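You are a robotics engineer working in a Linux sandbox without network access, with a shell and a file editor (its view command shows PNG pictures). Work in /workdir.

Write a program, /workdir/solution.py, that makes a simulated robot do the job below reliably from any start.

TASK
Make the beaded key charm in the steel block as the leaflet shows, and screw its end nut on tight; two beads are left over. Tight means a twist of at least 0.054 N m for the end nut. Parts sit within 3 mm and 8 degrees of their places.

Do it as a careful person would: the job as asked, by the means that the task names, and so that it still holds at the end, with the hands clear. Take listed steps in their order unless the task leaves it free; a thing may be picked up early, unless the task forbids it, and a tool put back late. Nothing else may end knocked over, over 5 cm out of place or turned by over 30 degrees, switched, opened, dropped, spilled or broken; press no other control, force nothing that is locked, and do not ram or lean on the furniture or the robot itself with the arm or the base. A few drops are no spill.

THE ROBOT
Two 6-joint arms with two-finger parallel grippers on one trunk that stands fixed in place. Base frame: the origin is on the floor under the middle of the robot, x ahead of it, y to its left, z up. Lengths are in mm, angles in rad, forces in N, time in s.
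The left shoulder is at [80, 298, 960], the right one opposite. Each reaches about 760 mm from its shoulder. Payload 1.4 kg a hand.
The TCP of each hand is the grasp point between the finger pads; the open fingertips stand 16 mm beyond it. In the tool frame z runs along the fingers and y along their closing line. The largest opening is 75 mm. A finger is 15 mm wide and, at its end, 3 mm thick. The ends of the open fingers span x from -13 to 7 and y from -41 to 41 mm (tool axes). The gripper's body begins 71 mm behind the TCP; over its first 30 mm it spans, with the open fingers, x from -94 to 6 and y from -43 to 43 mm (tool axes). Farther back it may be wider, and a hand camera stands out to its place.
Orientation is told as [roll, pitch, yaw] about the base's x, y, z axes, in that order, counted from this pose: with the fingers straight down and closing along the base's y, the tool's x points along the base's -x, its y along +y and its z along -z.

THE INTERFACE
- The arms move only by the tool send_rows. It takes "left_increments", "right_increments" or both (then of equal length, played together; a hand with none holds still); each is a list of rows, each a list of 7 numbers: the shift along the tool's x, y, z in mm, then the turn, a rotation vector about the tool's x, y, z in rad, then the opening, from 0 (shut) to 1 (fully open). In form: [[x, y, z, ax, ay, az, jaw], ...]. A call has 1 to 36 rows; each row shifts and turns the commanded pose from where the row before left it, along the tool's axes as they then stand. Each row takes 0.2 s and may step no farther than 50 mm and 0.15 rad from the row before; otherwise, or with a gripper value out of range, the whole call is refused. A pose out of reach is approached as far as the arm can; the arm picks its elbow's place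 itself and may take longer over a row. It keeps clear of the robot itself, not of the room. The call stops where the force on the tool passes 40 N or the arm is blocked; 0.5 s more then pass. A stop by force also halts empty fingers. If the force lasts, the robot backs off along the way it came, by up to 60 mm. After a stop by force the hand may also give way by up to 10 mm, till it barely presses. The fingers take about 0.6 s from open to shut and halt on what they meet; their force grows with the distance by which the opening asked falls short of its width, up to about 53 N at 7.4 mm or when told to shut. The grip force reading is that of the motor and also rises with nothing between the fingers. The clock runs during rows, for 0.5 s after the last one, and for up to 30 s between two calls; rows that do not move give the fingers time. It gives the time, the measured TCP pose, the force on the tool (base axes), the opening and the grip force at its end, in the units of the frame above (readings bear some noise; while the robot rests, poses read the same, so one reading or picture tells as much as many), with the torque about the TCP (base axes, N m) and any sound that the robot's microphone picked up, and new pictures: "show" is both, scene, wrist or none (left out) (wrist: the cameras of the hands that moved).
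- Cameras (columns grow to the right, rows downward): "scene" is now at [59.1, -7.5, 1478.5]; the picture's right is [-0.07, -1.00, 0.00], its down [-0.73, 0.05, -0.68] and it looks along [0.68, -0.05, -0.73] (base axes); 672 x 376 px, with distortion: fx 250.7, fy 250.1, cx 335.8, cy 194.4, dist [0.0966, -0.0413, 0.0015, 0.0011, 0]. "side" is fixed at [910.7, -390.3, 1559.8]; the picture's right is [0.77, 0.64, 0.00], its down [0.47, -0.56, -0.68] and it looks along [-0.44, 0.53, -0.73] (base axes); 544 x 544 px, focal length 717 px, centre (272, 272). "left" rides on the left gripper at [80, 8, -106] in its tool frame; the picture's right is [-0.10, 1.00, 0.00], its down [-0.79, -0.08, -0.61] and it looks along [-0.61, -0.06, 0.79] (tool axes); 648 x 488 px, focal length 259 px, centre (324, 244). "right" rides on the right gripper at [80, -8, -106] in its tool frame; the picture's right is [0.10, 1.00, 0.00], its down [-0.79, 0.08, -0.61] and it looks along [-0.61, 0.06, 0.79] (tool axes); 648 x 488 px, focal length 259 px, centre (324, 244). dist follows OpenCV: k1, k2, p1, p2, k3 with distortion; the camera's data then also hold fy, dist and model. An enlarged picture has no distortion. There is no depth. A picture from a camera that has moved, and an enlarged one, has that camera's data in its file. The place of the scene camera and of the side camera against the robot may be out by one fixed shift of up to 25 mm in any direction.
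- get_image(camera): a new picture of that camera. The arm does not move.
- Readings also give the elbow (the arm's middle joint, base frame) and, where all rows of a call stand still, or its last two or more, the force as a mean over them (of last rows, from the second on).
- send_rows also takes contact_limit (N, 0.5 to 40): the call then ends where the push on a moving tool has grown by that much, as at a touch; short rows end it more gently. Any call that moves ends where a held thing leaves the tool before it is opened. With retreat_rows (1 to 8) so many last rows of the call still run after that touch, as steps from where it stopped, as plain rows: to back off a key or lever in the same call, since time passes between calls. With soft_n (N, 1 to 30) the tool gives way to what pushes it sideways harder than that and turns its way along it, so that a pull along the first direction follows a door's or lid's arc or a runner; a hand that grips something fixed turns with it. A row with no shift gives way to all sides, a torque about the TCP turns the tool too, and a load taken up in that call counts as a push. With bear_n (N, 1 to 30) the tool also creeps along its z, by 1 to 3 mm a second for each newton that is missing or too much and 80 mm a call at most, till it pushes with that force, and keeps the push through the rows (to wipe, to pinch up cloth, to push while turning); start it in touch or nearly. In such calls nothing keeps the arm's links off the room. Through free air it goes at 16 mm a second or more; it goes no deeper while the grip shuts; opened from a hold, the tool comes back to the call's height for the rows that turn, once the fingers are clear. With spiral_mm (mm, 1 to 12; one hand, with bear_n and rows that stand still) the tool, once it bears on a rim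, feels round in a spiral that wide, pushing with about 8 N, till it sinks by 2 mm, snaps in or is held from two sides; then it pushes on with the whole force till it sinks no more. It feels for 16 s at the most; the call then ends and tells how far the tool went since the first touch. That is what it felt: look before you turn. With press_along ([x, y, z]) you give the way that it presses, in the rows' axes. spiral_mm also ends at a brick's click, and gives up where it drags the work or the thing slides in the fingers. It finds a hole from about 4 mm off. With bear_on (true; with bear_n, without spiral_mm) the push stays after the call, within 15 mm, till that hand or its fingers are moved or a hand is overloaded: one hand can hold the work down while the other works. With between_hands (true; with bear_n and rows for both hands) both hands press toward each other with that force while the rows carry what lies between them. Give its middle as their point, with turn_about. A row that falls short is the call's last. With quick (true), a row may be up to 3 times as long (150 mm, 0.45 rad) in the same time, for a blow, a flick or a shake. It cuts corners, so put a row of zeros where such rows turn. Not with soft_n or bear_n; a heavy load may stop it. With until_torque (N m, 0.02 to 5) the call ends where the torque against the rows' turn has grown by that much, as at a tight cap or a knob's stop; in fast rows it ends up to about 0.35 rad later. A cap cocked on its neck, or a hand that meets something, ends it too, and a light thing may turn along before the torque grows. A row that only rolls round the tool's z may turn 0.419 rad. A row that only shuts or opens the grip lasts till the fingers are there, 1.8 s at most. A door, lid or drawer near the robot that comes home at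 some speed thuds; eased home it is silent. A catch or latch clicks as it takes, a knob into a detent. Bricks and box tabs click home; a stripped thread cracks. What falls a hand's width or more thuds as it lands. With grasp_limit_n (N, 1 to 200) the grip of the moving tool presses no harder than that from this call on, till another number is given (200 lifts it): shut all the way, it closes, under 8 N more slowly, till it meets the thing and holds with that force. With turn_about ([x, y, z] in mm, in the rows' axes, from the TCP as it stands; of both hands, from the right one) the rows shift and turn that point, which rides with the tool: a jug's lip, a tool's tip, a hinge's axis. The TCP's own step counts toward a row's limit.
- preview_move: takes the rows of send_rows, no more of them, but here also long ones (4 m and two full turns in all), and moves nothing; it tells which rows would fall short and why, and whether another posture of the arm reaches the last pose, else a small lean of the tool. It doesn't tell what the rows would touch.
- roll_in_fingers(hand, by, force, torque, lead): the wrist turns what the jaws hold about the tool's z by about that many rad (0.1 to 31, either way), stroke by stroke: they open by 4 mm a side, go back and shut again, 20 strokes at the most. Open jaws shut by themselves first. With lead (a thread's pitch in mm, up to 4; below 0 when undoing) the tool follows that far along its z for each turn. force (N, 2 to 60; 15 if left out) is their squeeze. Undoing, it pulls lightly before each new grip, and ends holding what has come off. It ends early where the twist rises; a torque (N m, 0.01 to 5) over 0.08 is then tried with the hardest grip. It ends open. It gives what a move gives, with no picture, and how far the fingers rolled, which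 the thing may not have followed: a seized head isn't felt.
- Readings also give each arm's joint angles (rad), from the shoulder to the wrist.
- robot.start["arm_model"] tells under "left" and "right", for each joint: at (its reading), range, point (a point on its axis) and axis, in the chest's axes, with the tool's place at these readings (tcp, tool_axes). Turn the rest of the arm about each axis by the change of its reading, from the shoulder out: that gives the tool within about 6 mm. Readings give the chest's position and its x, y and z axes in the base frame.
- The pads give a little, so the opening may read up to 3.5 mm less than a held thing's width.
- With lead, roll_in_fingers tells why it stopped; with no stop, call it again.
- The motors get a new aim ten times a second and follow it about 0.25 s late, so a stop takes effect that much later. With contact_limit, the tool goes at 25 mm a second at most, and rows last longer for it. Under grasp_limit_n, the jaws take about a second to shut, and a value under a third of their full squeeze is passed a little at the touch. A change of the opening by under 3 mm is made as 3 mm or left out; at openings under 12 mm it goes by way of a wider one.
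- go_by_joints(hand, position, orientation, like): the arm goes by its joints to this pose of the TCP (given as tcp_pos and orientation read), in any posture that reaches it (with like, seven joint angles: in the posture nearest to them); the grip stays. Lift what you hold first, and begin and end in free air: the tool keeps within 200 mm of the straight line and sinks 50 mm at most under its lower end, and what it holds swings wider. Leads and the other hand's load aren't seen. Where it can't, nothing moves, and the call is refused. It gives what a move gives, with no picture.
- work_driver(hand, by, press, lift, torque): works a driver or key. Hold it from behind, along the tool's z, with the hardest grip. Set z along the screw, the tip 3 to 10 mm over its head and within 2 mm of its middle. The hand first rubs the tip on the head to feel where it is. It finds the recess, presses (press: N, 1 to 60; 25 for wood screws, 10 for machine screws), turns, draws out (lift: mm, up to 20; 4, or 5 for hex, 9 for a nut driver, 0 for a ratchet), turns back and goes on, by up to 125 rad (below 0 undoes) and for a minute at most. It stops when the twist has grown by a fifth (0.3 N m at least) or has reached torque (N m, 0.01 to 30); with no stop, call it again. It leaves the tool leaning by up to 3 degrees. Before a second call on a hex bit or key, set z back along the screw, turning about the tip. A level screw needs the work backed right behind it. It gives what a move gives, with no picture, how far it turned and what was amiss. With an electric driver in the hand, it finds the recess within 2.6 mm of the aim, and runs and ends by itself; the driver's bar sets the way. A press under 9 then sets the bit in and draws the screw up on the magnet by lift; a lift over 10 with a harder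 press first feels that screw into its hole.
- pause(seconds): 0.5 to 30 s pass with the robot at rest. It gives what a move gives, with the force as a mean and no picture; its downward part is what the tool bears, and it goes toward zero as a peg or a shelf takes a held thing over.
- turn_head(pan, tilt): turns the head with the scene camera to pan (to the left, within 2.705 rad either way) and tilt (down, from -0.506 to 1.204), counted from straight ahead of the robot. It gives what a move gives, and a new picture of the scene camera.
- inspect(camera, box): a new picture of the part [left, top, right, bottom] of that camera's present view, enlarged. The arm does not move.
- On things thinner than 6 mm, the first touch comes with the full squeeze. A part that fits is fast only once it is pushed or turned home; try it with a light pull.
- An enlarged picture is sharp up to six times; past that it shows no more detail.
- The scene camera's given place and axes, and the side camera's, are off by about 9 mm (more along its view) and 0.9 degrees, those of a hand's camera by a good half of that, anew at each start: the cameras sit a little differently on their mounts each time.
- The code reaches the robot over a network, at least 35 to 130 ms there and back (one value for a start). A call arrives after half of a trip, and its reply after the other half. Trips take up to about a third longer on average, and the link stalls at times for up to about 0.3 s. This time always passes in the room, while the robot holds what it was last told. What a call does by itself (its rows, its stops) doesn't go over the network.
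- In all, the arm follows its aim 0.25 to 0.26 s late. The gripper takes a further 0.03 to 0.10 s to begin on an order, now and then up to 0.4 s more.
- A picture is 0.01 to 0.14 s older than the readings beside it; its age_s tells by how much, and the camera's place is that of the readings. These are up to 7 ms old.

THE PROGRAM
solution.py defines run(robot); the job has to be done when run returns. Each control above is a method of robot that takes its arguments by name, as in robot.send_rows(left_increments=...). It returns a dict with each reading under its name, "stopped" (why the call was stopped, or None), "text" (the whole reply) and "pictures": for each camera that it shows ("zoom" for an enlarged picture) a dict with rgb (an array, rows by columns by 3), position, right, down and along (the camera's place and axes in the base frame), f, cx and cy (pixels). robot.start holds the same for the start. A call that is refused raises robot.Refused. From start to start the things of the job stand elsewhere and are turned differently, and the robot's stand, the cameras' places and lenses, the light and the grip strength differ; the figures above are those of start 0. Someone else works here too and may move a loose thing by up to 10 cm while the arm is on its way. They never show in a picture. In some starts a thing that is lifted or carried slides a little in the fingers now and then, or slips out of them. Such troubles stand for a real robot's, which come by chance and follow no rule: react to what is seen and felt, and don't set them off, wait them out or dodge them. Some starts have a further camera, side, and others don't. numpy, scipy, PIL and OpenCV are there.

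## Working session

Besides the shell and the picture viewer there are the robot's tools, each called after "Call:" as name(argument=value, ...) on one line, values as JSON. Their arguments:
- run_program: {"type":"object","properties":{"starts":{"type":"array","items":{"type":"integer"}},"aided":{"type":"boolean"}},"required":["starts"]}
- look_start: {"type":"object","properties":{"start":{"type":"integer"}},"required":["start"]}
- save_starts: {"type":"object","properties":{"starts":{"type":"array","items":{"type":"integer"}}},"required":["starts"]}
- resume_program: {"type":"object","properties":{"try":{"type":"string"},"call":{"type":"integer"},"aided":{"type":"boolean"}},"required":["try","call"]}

Start 0 reads:
time_s: 0.0
left_tcp_pos: [355.9, 262.4, 964.3]
left_orientation: [0.009, -0.022, 0.001]
left_force: [-0.5, 0.1, -0.2]
left_moment: [0.01, -0.01, -0.01]
left_opening: 75.0
left_finger_force: 0.0
left_joint angles: [0.115, 0.246, 0.0, 1.606, 1.267, 1.581, 0.117]
left_elbow: [144.0, 289.9, 1216.1]
right_tcp_pos: [291.4, -413.8, 1001.3]
right_orientation: [-0.018, 0.012, 0.0]
right_force: [0.0, 0.0, -0.7]
right_moment: [-0.03, -0.04, 0.01]
right_opening: 75.0
right_finger_force: 0.1
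right_joint angles: [-0.379, 0.105, 0.0, 1.632, 1.408, 1.592, -0.379]
right_elbow: [104.0, -318.2, 1222.8]
chest position: [-0.0, -0.2, 959.9]
chest axes: [[1.0, 0.0, 0.0], [0.0, 1.0, 0.0], [0.0, 0.0, 1.0]]
head pan, tilt: [-0.072, 0.822]
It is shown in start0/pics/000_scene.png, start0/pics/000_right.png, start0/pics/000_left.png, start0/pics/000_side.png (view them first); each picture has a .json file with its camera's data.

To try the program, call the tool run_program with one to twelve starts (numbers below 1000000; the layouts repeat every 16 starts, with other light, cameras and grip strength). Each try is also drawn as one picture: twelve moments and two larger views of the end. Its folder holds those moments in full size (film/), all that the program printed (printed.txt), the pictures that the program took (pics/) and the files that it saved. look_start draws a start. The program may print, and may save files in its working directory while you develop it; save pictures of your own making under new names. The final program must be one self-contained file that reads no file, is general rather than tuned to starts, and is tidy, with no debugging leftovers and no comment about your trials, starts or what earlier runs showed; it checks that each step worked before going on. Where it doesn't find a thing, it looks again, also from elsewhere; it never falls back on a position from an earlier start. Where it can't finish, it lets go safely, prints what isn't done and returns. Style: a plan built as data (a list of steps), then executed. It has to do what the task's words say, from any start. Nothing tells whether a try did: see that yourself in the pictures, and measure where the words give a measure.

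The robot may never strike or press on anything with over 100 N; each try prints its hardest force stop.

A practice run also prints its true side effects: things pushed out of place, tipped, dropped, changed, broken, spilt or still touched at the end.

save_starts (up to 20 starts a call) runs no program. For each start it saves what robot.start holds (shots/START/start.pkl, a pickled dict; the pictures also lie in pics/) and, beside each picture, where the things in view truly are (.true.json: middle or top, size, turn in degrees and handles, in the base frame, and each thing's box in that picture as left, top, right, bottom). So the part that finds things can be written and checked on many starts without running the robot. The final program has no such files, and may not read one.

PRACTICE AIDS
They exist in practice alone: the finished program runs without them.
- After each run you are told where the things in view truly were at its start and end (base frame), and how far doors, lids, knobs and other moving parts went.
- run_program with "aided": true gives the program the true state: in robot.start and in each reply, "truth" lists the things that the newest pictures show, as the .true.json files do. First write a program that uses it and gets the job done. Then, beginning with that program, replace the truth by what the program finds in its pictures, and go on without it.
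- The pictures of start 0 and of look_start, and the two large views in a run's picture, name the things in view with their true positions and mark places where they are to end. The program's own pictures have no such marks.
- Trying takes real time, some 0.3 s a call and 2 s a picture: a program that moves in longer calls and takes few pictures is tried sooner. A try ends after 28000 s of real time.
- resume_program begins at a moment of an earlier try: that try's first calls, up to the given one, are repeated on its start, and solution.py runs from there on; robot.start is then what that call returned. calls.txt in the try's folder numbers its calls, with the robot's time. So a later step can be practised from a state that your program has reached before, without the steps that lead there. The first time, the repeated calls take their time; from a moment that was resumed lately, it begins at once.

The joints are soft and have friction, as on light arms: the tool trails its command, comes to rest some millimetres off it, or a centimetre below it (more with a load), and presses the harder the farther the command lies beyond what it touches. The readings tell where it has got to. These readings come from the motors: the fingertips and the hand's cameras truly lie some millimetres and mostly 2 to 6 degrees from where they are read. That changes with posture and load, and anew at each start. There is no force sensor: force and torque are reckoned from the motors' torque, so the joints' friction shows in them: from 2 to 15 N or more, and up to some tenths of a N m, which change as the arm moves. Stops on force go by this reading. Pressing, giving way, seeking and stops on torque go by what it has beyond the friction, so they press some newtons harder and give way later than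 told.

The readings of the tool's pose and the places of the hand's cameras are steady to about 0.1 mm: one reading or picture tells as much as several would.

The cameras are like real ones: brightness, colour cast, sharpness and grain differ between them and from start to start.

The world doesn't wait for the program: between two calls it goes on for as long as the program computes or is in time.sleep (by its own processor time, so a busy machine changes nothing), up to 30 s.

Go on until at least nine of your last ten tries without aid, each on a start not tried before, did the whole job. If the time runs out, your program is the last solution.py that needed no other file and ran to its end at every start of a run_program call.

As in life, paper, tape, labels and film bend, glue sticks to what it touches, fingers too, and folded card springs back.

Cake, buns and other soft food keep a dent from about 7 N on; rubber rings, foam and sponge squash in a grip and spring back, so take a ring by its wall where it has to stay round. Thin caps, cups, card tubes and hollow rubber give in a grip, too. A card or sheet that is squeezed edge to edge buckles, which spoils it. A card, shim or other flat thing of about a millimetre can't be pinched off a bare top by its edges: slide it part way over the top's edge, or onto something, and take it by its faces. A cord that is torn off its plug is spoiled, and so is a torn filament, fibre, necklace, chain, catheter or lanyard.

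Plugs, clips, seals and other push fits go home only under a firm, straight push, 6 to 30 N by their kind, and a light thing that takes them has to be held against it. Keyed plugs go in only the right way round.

```bash
cd /workdir; ls -laR . | head -60; cat start0/pics/*.json; nproc; free -g; python3 -V
```

```text
.:
total 16
drwxr-xr-x  4 agent agent 4096 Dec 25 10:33 .
drwxr-xr-x 22 root  root  4096 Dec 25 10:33 ..
drwxr-xr-x  2 agent agent 4096 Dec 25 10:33 pics
drwxr-xr-x  3 agent agent 4096 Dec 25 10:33 start0

./pics:
total 8
drwxr-xr-x 2 agent agent 4096 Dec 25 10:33 .
drwxr-xr-x 4 agent agent 4096 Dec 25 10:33 ..

./start0:
total 12
drwxr-xr-x 3 agent agent 4096 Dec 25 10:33 .
drwxr-xr-x 4 agent agent 4096 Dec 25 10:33 ..
drwxr-xr-x 2 agent agent 4096 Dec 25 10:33 pics

./start0/pics:
total 1520
drwxr-xr-x 2 agent agent   4096 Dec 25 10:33 .
drwxr-xr-x 3 agent agent   4096 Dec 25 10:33 ..
-rw-r--r-- 1 agent agent    195 Jan  1  1970 000_left.json
-rw-r--r-- 1 agent agent 460202 Jan  1  1970 000_left.png
-rw-r--r-- 1 agent agent    197 Jan  1  1970 000_right.json
-rw-r--r-- 1 agent agent 367860 Jan  1  1970 000_right.png
-rw-r--r-- 1 agent agent    273 Jan  1  1970 000_scene.json
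-rw-r--r-- 1 agent agent 313354 Jan  1  1970 000_scene.png
-rw-r--r-- 1 agent agent    196 Jan  1  1970 000_side.json
-rw-r--r-- 1 agent agent 381916 Jan  1  1970 000_side.png
{"position": [274.2, 269.2, 1068.1], "right": [0.0952, 0.9954, 0.0098], "down": [0.7719, -0.08, 0.6307], "along": [0.6286, -0.0525, -0.7759], "f": 258.9, "cx": 324.0, "cy": 244.0, "age_s": 0.044}{"position": [213.4, -418.5, 1108.8], "right": [-0.0969, 0.9951, -0.0179], "down": [0.7938, 0.088, 0.6018], "along": [0.6004, 0.0441, -0.7985], "f": 258.9, "cx": 324.0, "cy": 244.0, "age_s": 0.027}{"position": [59.1, -7.5, 1478.5], "right": [-0.0712, -0.9975, 0.0], "down": [-0.7302, 0.0522, -0.6812], "along": [0.6795, -0.0485, -0.7321], "f": 250.7, "cx": 335.8, "cy": 194.4, "fy": 250.1, "dist": [0.0966, -0.0413, 0.0015, 0.0011, 0], "model": "radial", "age_s": 0.025}{"position": [910.7, -390.3, 1559.8], "right": [0.7696, 0.6385, 0.0], "down": [0.4657, -0.5613, -0.6841], "along": [-0.4368, 0.5265, -0.7294], "f": 716.7, "cx": 272.0, "cy": 272.0, "age_s": 0.034}2
               total        used        free      shared  buff/cache   available
Mem:               3           0           3           0           0           3
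Swap:              0           0           0
Python 3.13.15
```

View /workdir/start0/pics/000_scene.png

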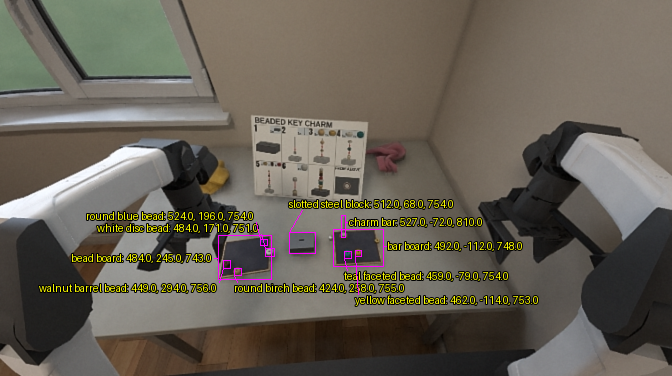

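View /workdir/start0/pics/000_right.png

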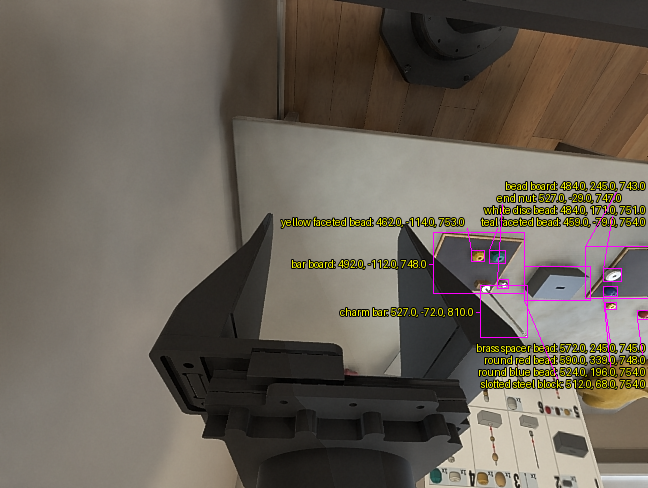

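View /workdir/start0/pics/000_left.png

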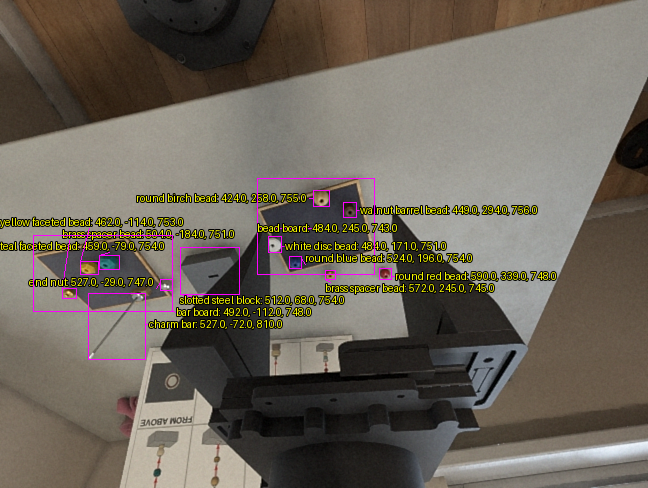

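View /workdir/start0/pics/000_side.png

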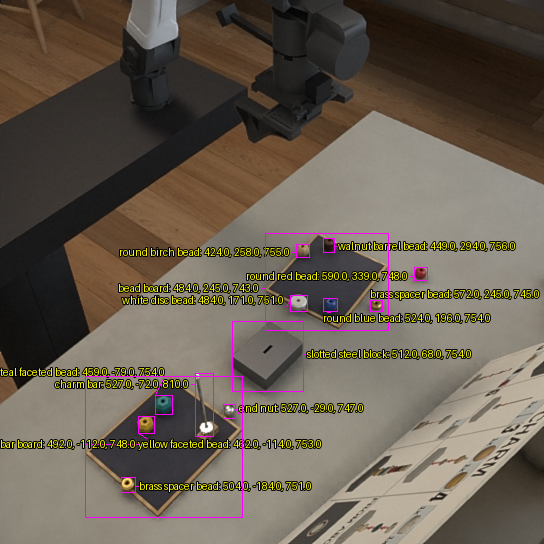

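Call:
save_starts(starts=[0,1,2,3,4,5,6,7,8,9,10,11,12,13,14,15])

```text
shots/0: start.pkl, pics/000_scene.true.json, pics/000_right.true.json, pics/000_left.true.json, pics/000_side.true.json
shots/1: start.pkl, pics/000_scene.true.json, pics/000_right.true.json, pics/000_left.true.json, pics/000_side.true.json
shots/2: start.pkl, pics/000_scene.true.json, pics/000_right.true.json, pics/000_left.true.json, pics/000_side.true.json
shots/3: start.pkl, pics/000_scene.true.json, pics/000_right.true.json, pics/000_left.true.json, pics/000_side.true.json
shots/4: start.pkl, pics/000_scene.true.json, pics/000_right.true.json, pics/000_left.true.json, pics/000_side.true.json
shots/5: start.pkl, pics/000_scene.true.json, pics/000_right.true.json, pics/000_left.true.json, pics/000_side.true.json
shots/6: start.pkl, pics/000_scene.true.json, pics/000_right.true.json, pics/000_left.true.json, pics/000_side.true.json
shots/7: start.pkl, pics/000_scene.true.json, pics/000_right.true.json, pics/000_left.true.json, pics/000_side.true.json
shots/8: start.pkl, pics/000_scene.true.json, pics/000_right.true.json, pics/000_left.true.json, pics/000_side.true.json
shots/9: start.pkl, pics/000_scene.true.json, pics/000_right.true.json, pics/000_left.true.json, pics/000_side.true.json
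shots/10: start.pkl, pics/000_scene.true.json, pics/000_right.true.json, pics/000_left.true.json, pics/000_side.true.json
shots/11: start.pkl, pics/000_scene.true.json, pics/000_right.true.json, pics/000_left.true.json, pics/000_side.true.json
shots/12: start.pkl, pics/000_scene.true.json, pics/000_right.true.json, pics/000_left.true.json, pics/000_side.true.json
shots/13: start.pkl, pics/000_scene.true.json, pics/000_right.true.json, pics/000_left.true.json, pics/000_side.true.json
shots/14: start.pkl, pics/000_scene.true.json, pics/000_right.true.json, pics/000_left.true.json, pics/000_side.true.json
shots/15: start.pkl, pics/000_scene.true.json, pics/000_right.true.json, pics/000_left.true.json, pics/000_side.true.json
```

```bash
cd /workdir; cat > solution.py <<'EOF'
import pickle
from PIL import Image
def run(robot):
    s = robot.start
    print({k:(v if k not in('pictures',) else list(v)) for k,v in s.items()})
    r = robot.inspect(camera="scene", box=[245,108,375,205])
    print(r['text'])
    print({k:(v if k not in('pictures',) else {c:{kk:(vv if kk!='rgb' else vv.shape) for kk,vv in p.items()} for c,p in v.items()}) for k,v in r.items()})
    r = robot.inspect(camera="scene", box=[250,112,312,162])
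    r = robot.inspect(camera="scene", box=[306,112,372,165])
    r = robot.inspect(camera="scene", box=[250,155,312,200])
    r = robot.inspect(camera="scene", box=[306,155,372,200])
    r = robot.inspect(camera="scene", box=[210,210,320,290])
    r = robot.inspect(camera="scene", box=[285,205,395,285])
    r = robot.inspect(camera="side", box=[160,360,260,460])
    r = robot.inspect(camera="side", box=[220,310,320,410])
    r = robot.inspect(camera="left", box=[60,260,190,370])
EOF
```

```text
(no output)
```

Call:
run_program(starts=[0], aided=true)

```text
start 0: the program ran to its end; ended at 1 s after 10 calls; force stops 0; side effects: none; picture: runs/002_start0/film.png
truly, at the start (base frame, mm): charm bar middle [527.0, -72.0, 810.0], turned -90.0 degrees; brass spacer bead middle [572.0, 245.0, 745.0], turned -70.0 degrees; round birch bead middle [424.0, 258.0, 755.0], turned -161.0 degrees; teal faceted bead middle [459.0, -79.0, 754.0], turned 12.0 degrees; white disc bead middle [484.0, 171.0, 751.0], turned 65.0 degrees; round red bead middle [590.0, 339.0, 748.0], turned 45.0 degrees; walnut barrel bead middle [449.0, 294.0, 756.0], turned -85.0 degrees; brass spacer bead middle [504.0, -184.0, 751.0], turned -23.0 degrees; end nut middle [527.0, -29.0, 747.0], turned 108.0 degrees; bead board middle [484.0, 245.0, 743.0], turned -85.0 degrees; round blue bead middle [524.0, 196.0, 754.0], turned -85.0 degrees; slotted steel block middle [512.0, 68.0, 754.0], turned -90.0 degrees; yellow faceted bead middle [462.0, -114.0, 753.0], turned -90.0 degrees; bar board middle [492.0, -112.0, 748.0], turned -90.0 degrees
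truly, at the end (base frame, mm): charm bar middle [527.0, -72.0, 810.0], turned -90.0 degrees; brass spacer bead middle [572.0, 245.0, 745.0], turned -70.0 degrees; round birch bead middle [424.0, 258.0, 755.0], turned -161.0 degrees; teal faceted bead middle [459.0, -79.0, 754.0], turned 12.0 degrees; white disc bead middle [484.0, 171.0, 751.0], turned 65.0 degrees; round red bead middle [590.0, 339.0, 748.0], turned 45.0 degrees; walnut barrel bead middle [449.0, 294.0, 756.0], turned -85.0 degrees; brass spacer bead middle [504.0, -184.0, 751.0], turned -23.0 degrees; end nut middle [527.0, -29.0, 747.0], turned 108.0 degrees; bead board middle [484.0, 245.0, 743.0], turned -85.0 degrees; round blue bead middle [524.0, 196.0, 754.0], turned -85.0 degrees; slotted steel block middle [512.0, 68.0, 754.0], turned -90.0 degrees; yellow faceted bead middle [462.0, -114.0, 753.0], turned -90.0 degrees; bar board middle [492.0, -112.0, 748.0], turned -90.0 degrees
9998]]}}}
3.92 times; it has an f, cx and cy of its own
{'stopped': None, 'text': '3.92 times; it has an f, cx and cy of its own', '3.92 times; it has an f, cx and cy of its own': '', 'truth': [{'name': 'charm bar', 'centre': [527.0, -72.0, 810.0], 'size': [16.0, 16.0, 129.0], 'yaw': -90.0, 'tilt': 3, 'foot_top_z': [746.0, 875.0]}, {'name': 'brass spacer bead', 'centre': [572.0, 245.0, 745.0], 'size': [16.0, 15.0, 10.0], 'yaw': -70.0, 'tilt': 0, 'foot_top_z': [740.0, 750.0]}, {'name': 'round birch bead', 'centre': [424.0, 258.0, 755.0], 'size': [21.0, 20.0, 18.0], 'yaw': -161.0, 'tilt': 0, 'foot_top_z': [746.0, 764.0]}, {'name': 'teal faceted bead', 'centre': [459.0, -79.0, 754.0], 'size': [23.0, 20.0, 17.0], 'yaw': 12.0, 'tilt': 0, 'foot_top_z': [746.0, 763.0]}, {'name': 'white disc bead', 'centre': [484.0, 171.0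, 751.0], 'size': [25.0, 24.0, 11.0], 'yaw': 65.0, 'tilt': 0, 'foot_top_z': [746.0, 757.0]}, {'name': 'round red bead', 'centre': [590.0, 339.0, 748.0], 'size': [19.0, 18.0, 16.0], 'yaw': 45.0, 'tilt': 0, 'foot_top_z': [740.0, 756.0]}, {'name': 'walnut barrel bead', 'centre': [449.0, 294.0, 756.0], 'size': [16.0, 15.0, 20.0], 'yaw': -85.0, 'tilt': 0, 'foot_top_z': [746.0, 766.0]}, {'name': 'brass spacer bead', 'centre': [504.0, -184.0, 751.0], 'size': [16.0, 15.0, 10.0], 'yaw': -23.0, 'tilt': 0, 'foot_top_z': [746.0, 756.0]}, {'name': 'end nut', 'centre': [527.0, -29.0, 747.0], 'size': [16.0, 16.0, 15.0], 'yaw': 108.0, 'tilt': 0, 'foot_top_z': [740.0, 755.0]}, {'name': 'bead board', 'centre': [484.0, 245.0, 743.0], 'size': [150.0, 130.0, 6.0], 'yaw': -85.0, 'tilt': 0, 'foot_top_z': [740.0, 746.0]}, {'name': 'round blue bead', 'centre': [524.0, 196.0, 754.0], 'size': [20.0, 19.0, 17.0], 'yaw': -85.0, 'tilt': 0, 'foot_top_z': [746.0, 763.0]}, {'name': 'slotted steel block', 'centre': [512.0, 68.0, 754.0], 'size': [80.0, 60.0, 28.0], 'yaw': -90.0, 'tilt': 0, 'foot_top_z': [740.0, 768.0]}, {'name': 'yellow faceted bead', 'centre': [462.0, -114.0, 753.0], 'size': [21.0, 18.0, 15.0], 'yaw': -90.0, 'tilt': 0, 'foot_top_z': [746.0, 761.0]}, {'name': 'bar board', 'centre': [492.0, -112.0, 748.0], 'size': [150.0, 130.0, 17.0], 'yaw': -90.0, 'tilt': 0, 'foot_top_z': [740.0, 757.0]}], 'pictures': {'zoom': {'position': array([  59.1,   -7.5, 1478.5]), 'right': array([-0.0712, -0.9975,  0.    ]), 'down': array([-0.7302,  0.0522, -0.6812]), 'along': array([ 0.6795, -0.0485, -0.7321]), 'f': 982.0, 'cx': 435.3, 'cy': 336.0, 'age_s': 0.029, 'rgb': (378, 672, 3)}}}
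```

```bash
cd /workdir; ls -R runs | head -80; cat runs/002_start0/printed.txt | head -c 5000; cat runs/002_start0/calls.txt; cat shots/0/pics/000_left.true.json
```

```text
runs:
002_start0

runs/002_start0:
calls.txt
film
film.png
pics
printed.txt
solution.py

runs/002_start0/film:
00_0s.png
01_0s.png
02_0s.png
03_0s.png
04_0s.png
05_0s.png
06_1s.png
07_1s.png
08_1s.png
09_1s.png
10_1s.png
11_1s.png

runs/002_start0/pics:
000_left.json
000_left.png
000_right.json
000_right.png
000_scene.json
000_scene.png
000_side.json
000_side.png
001_zoom.json
001_zoom.png
002_zoom.json
002_zoom.png
003_zoom.json
003_zoom.png
004_zoom.json
004_zoom.png
005_zoom.json
005_zoom.png
006_zoom.json
006_zoom.png
007_zoom.json
007_zoom.png
008_zoom.json
008_zoom.png
009_zoom.json
009_zoom.png
010_zoom.json
010_zoom.png
{'stopped': None, 'text': 'time_s: 0.0\nleft_tcp_pos: [355.9, 262.4, 964.3]\nleft_orientation: [0.009, -0.022, 0.001]\nleft_force: [-0.5, 0.1, -0.2]\nleft_moment: [0.01, -0.01, -0.01]\nleft_opening: 75.0\nleft_finger_force: 0.0\nleft_joint angles: [0.115, 0.246, 0.0, 1.606, 1.267, 1.581, 0.117]\nleft_elbow: [144.0, 289.9, 1216.1]\nright_tcp_pos: [291.4, -413.8, 1001.3]\nright_orientation: [-0.018, 0.012, 0.0]\nright_force: [0.0, 0.0, -0.7]\nright_moment: [-0.03, -0.04, 0.01]\nright_opening: 75.0\nright_finger_force: 0.1\nright_joint angles: [-0.379, 0.105, 0.0, 1.632, 1.408, 1.592, -0.379]\nright_elbow: [104.0, -318.2, 1222.8]\nchest position: [-0.0, -0.2, 959.9]\nchest axes: [[1.0, 0.0, 0.0], [0.0, 1.0, 0.0], [0.0, 0.0, 1.0]]\nhead pan, tilt: [-0.072, 0.822]', 'time_s': 0.0, 'left_tcp_pos': [355.9, 262.4, 964.3], 'left_orientation': [0.009, -0.022, 0.001], 'left_force': [-0.5, 0.1, -0.2], 'left_moment': [0.01, -0.01, -0.01], 'left_opening': 75.0, 'left_finger_force': 0.0,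 'left_joint angles': [0.115, 0.246, 0.0, 1.606, 1.267, 1.581, 0.117], 'left_elbow': [144.0, 289.9, 1216.1], 'right_tcp_pos': [291.4, -413.8, 1001.3], 'right_orientation': [-0.018, 0.012, 0.0], 'right_force': [0.0, 0.0, -0.7], 'right_moment': [-0.03, -0.04, 0.01], 'right_opening': 75.0, 'right_finger_force': 0.1, 'right_joint angles': [-0.379, 0.105, 0.0, 1.632, 1.408, 1.592, -0.379], 'right_elbow': [104.0, -318.2, 1222.8], 'chest position': [-0.0, -0.2, 959.9], 'chest axes': [[1.0, 0.0, 0.0], [0.0, 1.0, 0.0], [0.0, 0.0, 1.0]], 'head pan, tilt': [-0.072, 0.822], 'truth': [{'name': 'charm bar', 'centre': [527.0, -72.0, 810.0], 'size': [16.0, 16.0, 129.0], 'yaw': -90.0, 'tilt': 3, 'foot_top_z': [746.0, 875.0]}, {'name': 'brass spacer bead', 'centre': [572.0, 245.0, 745.0], 'size': [16.0, 15.0, 10.0], 'yaw': -70.0, 'tilt': 0, 'foot_top_z': [740.0, 750.0]}, {'name': 'round birch bead', 'centre': [424.0, 258.0, 755.0], 'size': [21.0, 20.0, 18.0], 'yaw': -161.0, 'tilt': 0, 'foot_top_z': [746.0, 764.0]}, {'name': 'teal faceted bead', 'centre': [459.0, -79.0, 754.0], 'size': [23.0, 20.0, 17.0], 'yaw': 12.0, 'tilt': 0, 'foot_top_z': [746.0, 763.0]}, {'name': 'white disc bead', 'centre': [484.0, 171.0, 751.0], 'size': [25.0, 24.0, 11.0], 'yaw': 65.0, 'tilt': 0, 'foot_top_z': [746.0, 757.0]}, {'name': 'round red bead', 'centre': [590.0, 339.0, 748.0], 'size': [19.0, 18.0, 16.0], 'yaw': 45.0, 'tilt': 0, 'foot_top_z': [740.0, 756.0]}, {'name': 'walnut barrel bead', 'centre': [449.0, 294.0, 756.0], 'size': [16.0, 15.0, 20.0], 'yaw': -85.0, 'tilt': 0, 'foot_top_z': [746.0, 766.0]}, {'name': 'brass spacer bead', 'centre': [504.0, -184.0, 751.0], 'size': [16.0, 15.0, 10.0], 'yaw': -23.0, 'tilt': 0, 'foot_top_z': [746.0, 756.0]}, {'name': 'end nut', 'centre': [527.0, -29.0, 747.0], 'size':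 [16.0, 16.0, 15.0], 'yaw': 108.0, 'tilt': 0, 'foot_top_z': [740.0, 755.0]}, {'name': 'bead board', 'centre': [484.0, 245.0, 743.0], 'size': [150.0, 130.0, 6.0], 'yaw': -85.0, 'tilt': 0, 'foot_top_z': [740.0, 746.0]}, {'name': 'round blue bead', 'centre': [524.0, 196.0, 754.0], 'size': [20.0, 19.0, 17.0], 'yaw': -85.0, 'tilt': 0, 'foot_top_z': [746.0, 763.0]}, {'name': 'slotted steel block', 'centre': [512.0, 68.0, 754.0], 'size': [80.0, 60.0, 28.0], 'yaw': -90.0, 'tilt': 0, 'foot_top_z': [740.0, 768.0]}, {'name': 'yellow faceted bead', 'centre': [462.0, -114.0, 753.0], 'size': [21.0, 18.0, 15.0], 'yaw': -90.0, 'tilt': 0, 'foot_top_z': [746.0, 761.0]}, {'name': 'bar board', 'centre': [492.0, -112.0, 748.0], 'size': [150.0, 130.0, 17.0], 'yaw': -90.0, 'tilt': 0, 'foot_top_z': [740.0, 757.0]}], 'pictures': ['scene', 'right', 'left', 'side'], 'arm_model': {'left': {'at': [0.11484, 0.24679, 0.0, 1.60553, 1.26728, 1.58214, 0.11711], 'range': [[-2.58309, 3.01942], [-1.53589, 2.05949], [0.0, 0.0], [0.03491, 3.05433], [-1.53589, 1.53589], [0.03491, 3.10669], [-2.05949, 2.05949]], 'point': [[60.0, 300.0, -40.9], [79.9, 297.7, 0.0], [79.9, 297.7, 0.0], [143.9, 290.3, 256.0], [394.3, 261.4, 245.6], [435.1, 256.7, 172.5], [396.7, 261.6, 136.3]], 'axis': [[0.0, 0.0, -1.0], [0.1146, 0.9934, 0.0], [0.0, 0.0, 0.0], [0.1146, 0.9934, 0.0], [0.1146, 0.9934, 0.0], [0.9932, -0.1146, 0.022], [-0.0232, -0.0087, 0.9997]], 'slides': [False, False, False, False, False, False, False], 'tcp': [355.8, 262.6, 4.3], 'tool_axes': [[-0.9997, -0.0023, -0.0232], [-0.0025, 1.0, 0.0087], [0.0232, 0.0087, -0.9997]]}, 'right': {'at': [-0.37943, 0.10524, 0.0, 1.63206, 1.409, 1.59209, -0.37891], 'range': [[-2.58309, 3.01942], [-1.53589, 2.05949], [0.0, 0.0], [0.03491, 3.05433], [-1.53589, 1.53589], [0.03491, 3.10669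], [-2.05949, 2.05949]], 'point': [[60.0, -300.0, -40.9], [78.6, -307.4, 0.0], [78.6, -307.4, 0.0], [104.3, -317.7, 262.5], [338.0, -410.8, 281.1], [374.4, -425.4, 206.9], [337.2, -411.4, 171.8]], 'axis': [[0.0, 0.0, 1.0], [0.3704, 0.9289, 0.0], [0.0, 0.0, 0.0], [0.3704, 0.9289, 0.0], [0.3704, 0.9289, 0.0], [-0.9289, 0.3704, 0.0048], [-0.0123, -0.0179, -0.9998]], 'slides': [False, False, False, False, 1 0.1 s inspect
2 0.1 s inspect
3 0.2 s inspect
4 0.3 s inspect
5 0.4 s inspect
6 0.5 s inspect
7 0.6 s inspect
8 0.6 s inspect
9 0.7 s inspect
10 0.8 s inspect
{"time_s": 0.0, "things": [{"name": "charm bar", "centre": [527.0, -72.0, 810.0], "size": [16.0, 16.0, 129.0], "yaw": -90.0, "tilt": 3, "foot_top_z": [746.0, 875.0], "box": [88, 293, 145, 359]}, {"name": "brass spacer bead", "centre": [572.0, 245.0, 745.0], "size": [16.0, 15.0, 10.0], "yaw": -70.0, "tilt": 0, "foot_top_z": [740.0, 750.0], "box": [325, 270, 335, 279]}, {"name": "round birch bead", "centre": [424.0, 258.0, 755.0], "size": [21.0, 20.0, 18.0], "yaw": -161.0, "tilt": 0, "foot_top_z": [746.0, 764.0], "box": [313, 190, 329, 206]}, {"name": "teal faceted bead", "centre": [459.0, -79.0, 754.0], "size": [23.0, 20.0, 17.0], "yaw": 12.0, "tilt": 0, "foot_top_z": [746.0, 763.0], "box": [99, 255, 119, 269]}, {"name": "white disc bead", "centre": [484.0, 171.0, 751.0], "size": [25.0, 24.0, 11.0], "yaw": 65.0, "tilt": 0, "foot_top_z": [746.0, 757.0], "box": [268, 236, 281, 252]}, {"name": "round red bead", "centre": [590.0, 339.0, 748.0], "size": [19.0, 18.0, 16.0], "yaw": 45.0, "tilt": 0, "foot_top_z": [740.0, 756.0], "box": [379, 268, 391, 279]}, {"name": "walnut barrel bead", "centre": [449.0, 294.0, 756.0], "size": [16.0, 15.0, 20.0], "yaw": -85.0, "tilt": 0, "foot_top_z": [746.0, 766.0], "box": [343, 202, 356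, 217]}, {"name": "brass spacer bead", "centre": [504.0, -184.0, 751.0], "size": [16.0, 15.0, 10.0], "yaw": -23.0, "tilt": 0, "foot_top_z": [746.0, 756.0], "box": [62, 288, 76, 298]}, {"name": "end nut", "centre": [527.0, -29.0, 747.0], "size": [16.0, 16.0, 15.0], "yaw": 108.0, "tilt": 0, "foot_top_z": [740.0, 755.0], "box": [160, 279, 172, 290]}, {"name": "bead board", "centre": [484.0, 245.0, 743.0], "size": [150.0, 130.0, 6.0], "yaw": -85.0, "tilt": 0, "foot_top_z": [740.0, 746.0], "box": [257, 178, 374, 274]}, {"name": "round blue bead", "centre": [524.0, 196.0, 754.0], "size": [20.0, 19.0, 17.0], "yaw": -85.0, "tilt": 0, "foot_top_z": [746.0, 763.0], "box": [289, 256, 301, 268]}, {"name": "slotted steel block", "centre": [512.0, 68.0, 754.0], "size": [80.0, 60.0, 28.0], "yaw": -90.0, "tilt": 0, "foot_top_z": [740.0, 768.0], "box": [180, 247, 239, 294]}, {"name": "yellow faceted bead", "centre": [462.0, -114.0, 753.0], "size": [21.0, 18.0, 15.0], "yaw": -90.0, "tilt": 0, "foot_top_z": [746.0, 761.0], "box": [80, 261, 98, 274]}, {"name": "bar board", "centre": [492.0, -112.0, 748.0], "size": [150.0, 130.0, 17.0], "yaw": -90.0, "tilt": 0, "foot_top_z": [740.0, 757.0], "box": [33, 235, 172, 311]}]}
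```

View /workdir/runs/002_start0/pics/001_zoom.png

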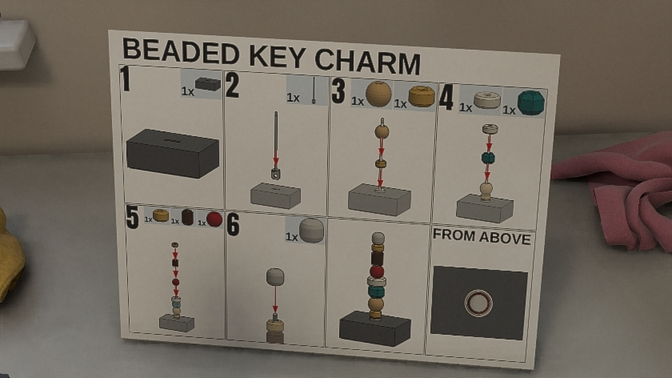

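```bash
cd /workdir; mkdir -p tools view; cat > tools/mont.py <<'EOF'
import sys
from PIL import Image
def mont(files, out, cols, scale=1.0):
    ims=[Image.open(f).convert('RGB') for f in files]
    ims=[i.resize((int(i.width*scale),int(i.height*scale)),Image.LANCZOS) for i in ims]
    w=max(i.width for i in ims); h=max(i.height for i in ims)
    rows=(len(ims)+cols-1)//cols
    M=Image.new('RGB',(w*cols,h*rows))
    for k,i in enumerate(ims): M.paste(i,((k%cols)*w,(k//cols)*h))
    M.save(out)
if __name__=='__main__':
    mont(sys.argv[4:], sys.argv[1], int(sys.argv[2]), float(sys.argv[3]))
EOF
P=runs/002_start0/pics; python3 tools/mont.py view/a.png 2 1 $P/002_zoom.png $P/003_zoom.png $P/004_zoom.png $P/005_zoom.png; python3 tools/mont.py view/b.png 3 1 $P/006_zoom.png $P/007_zoom.png $P/008_zoom.png $P/009_zoom.png $P/010_zoom.png
```

```text
(no output)
```

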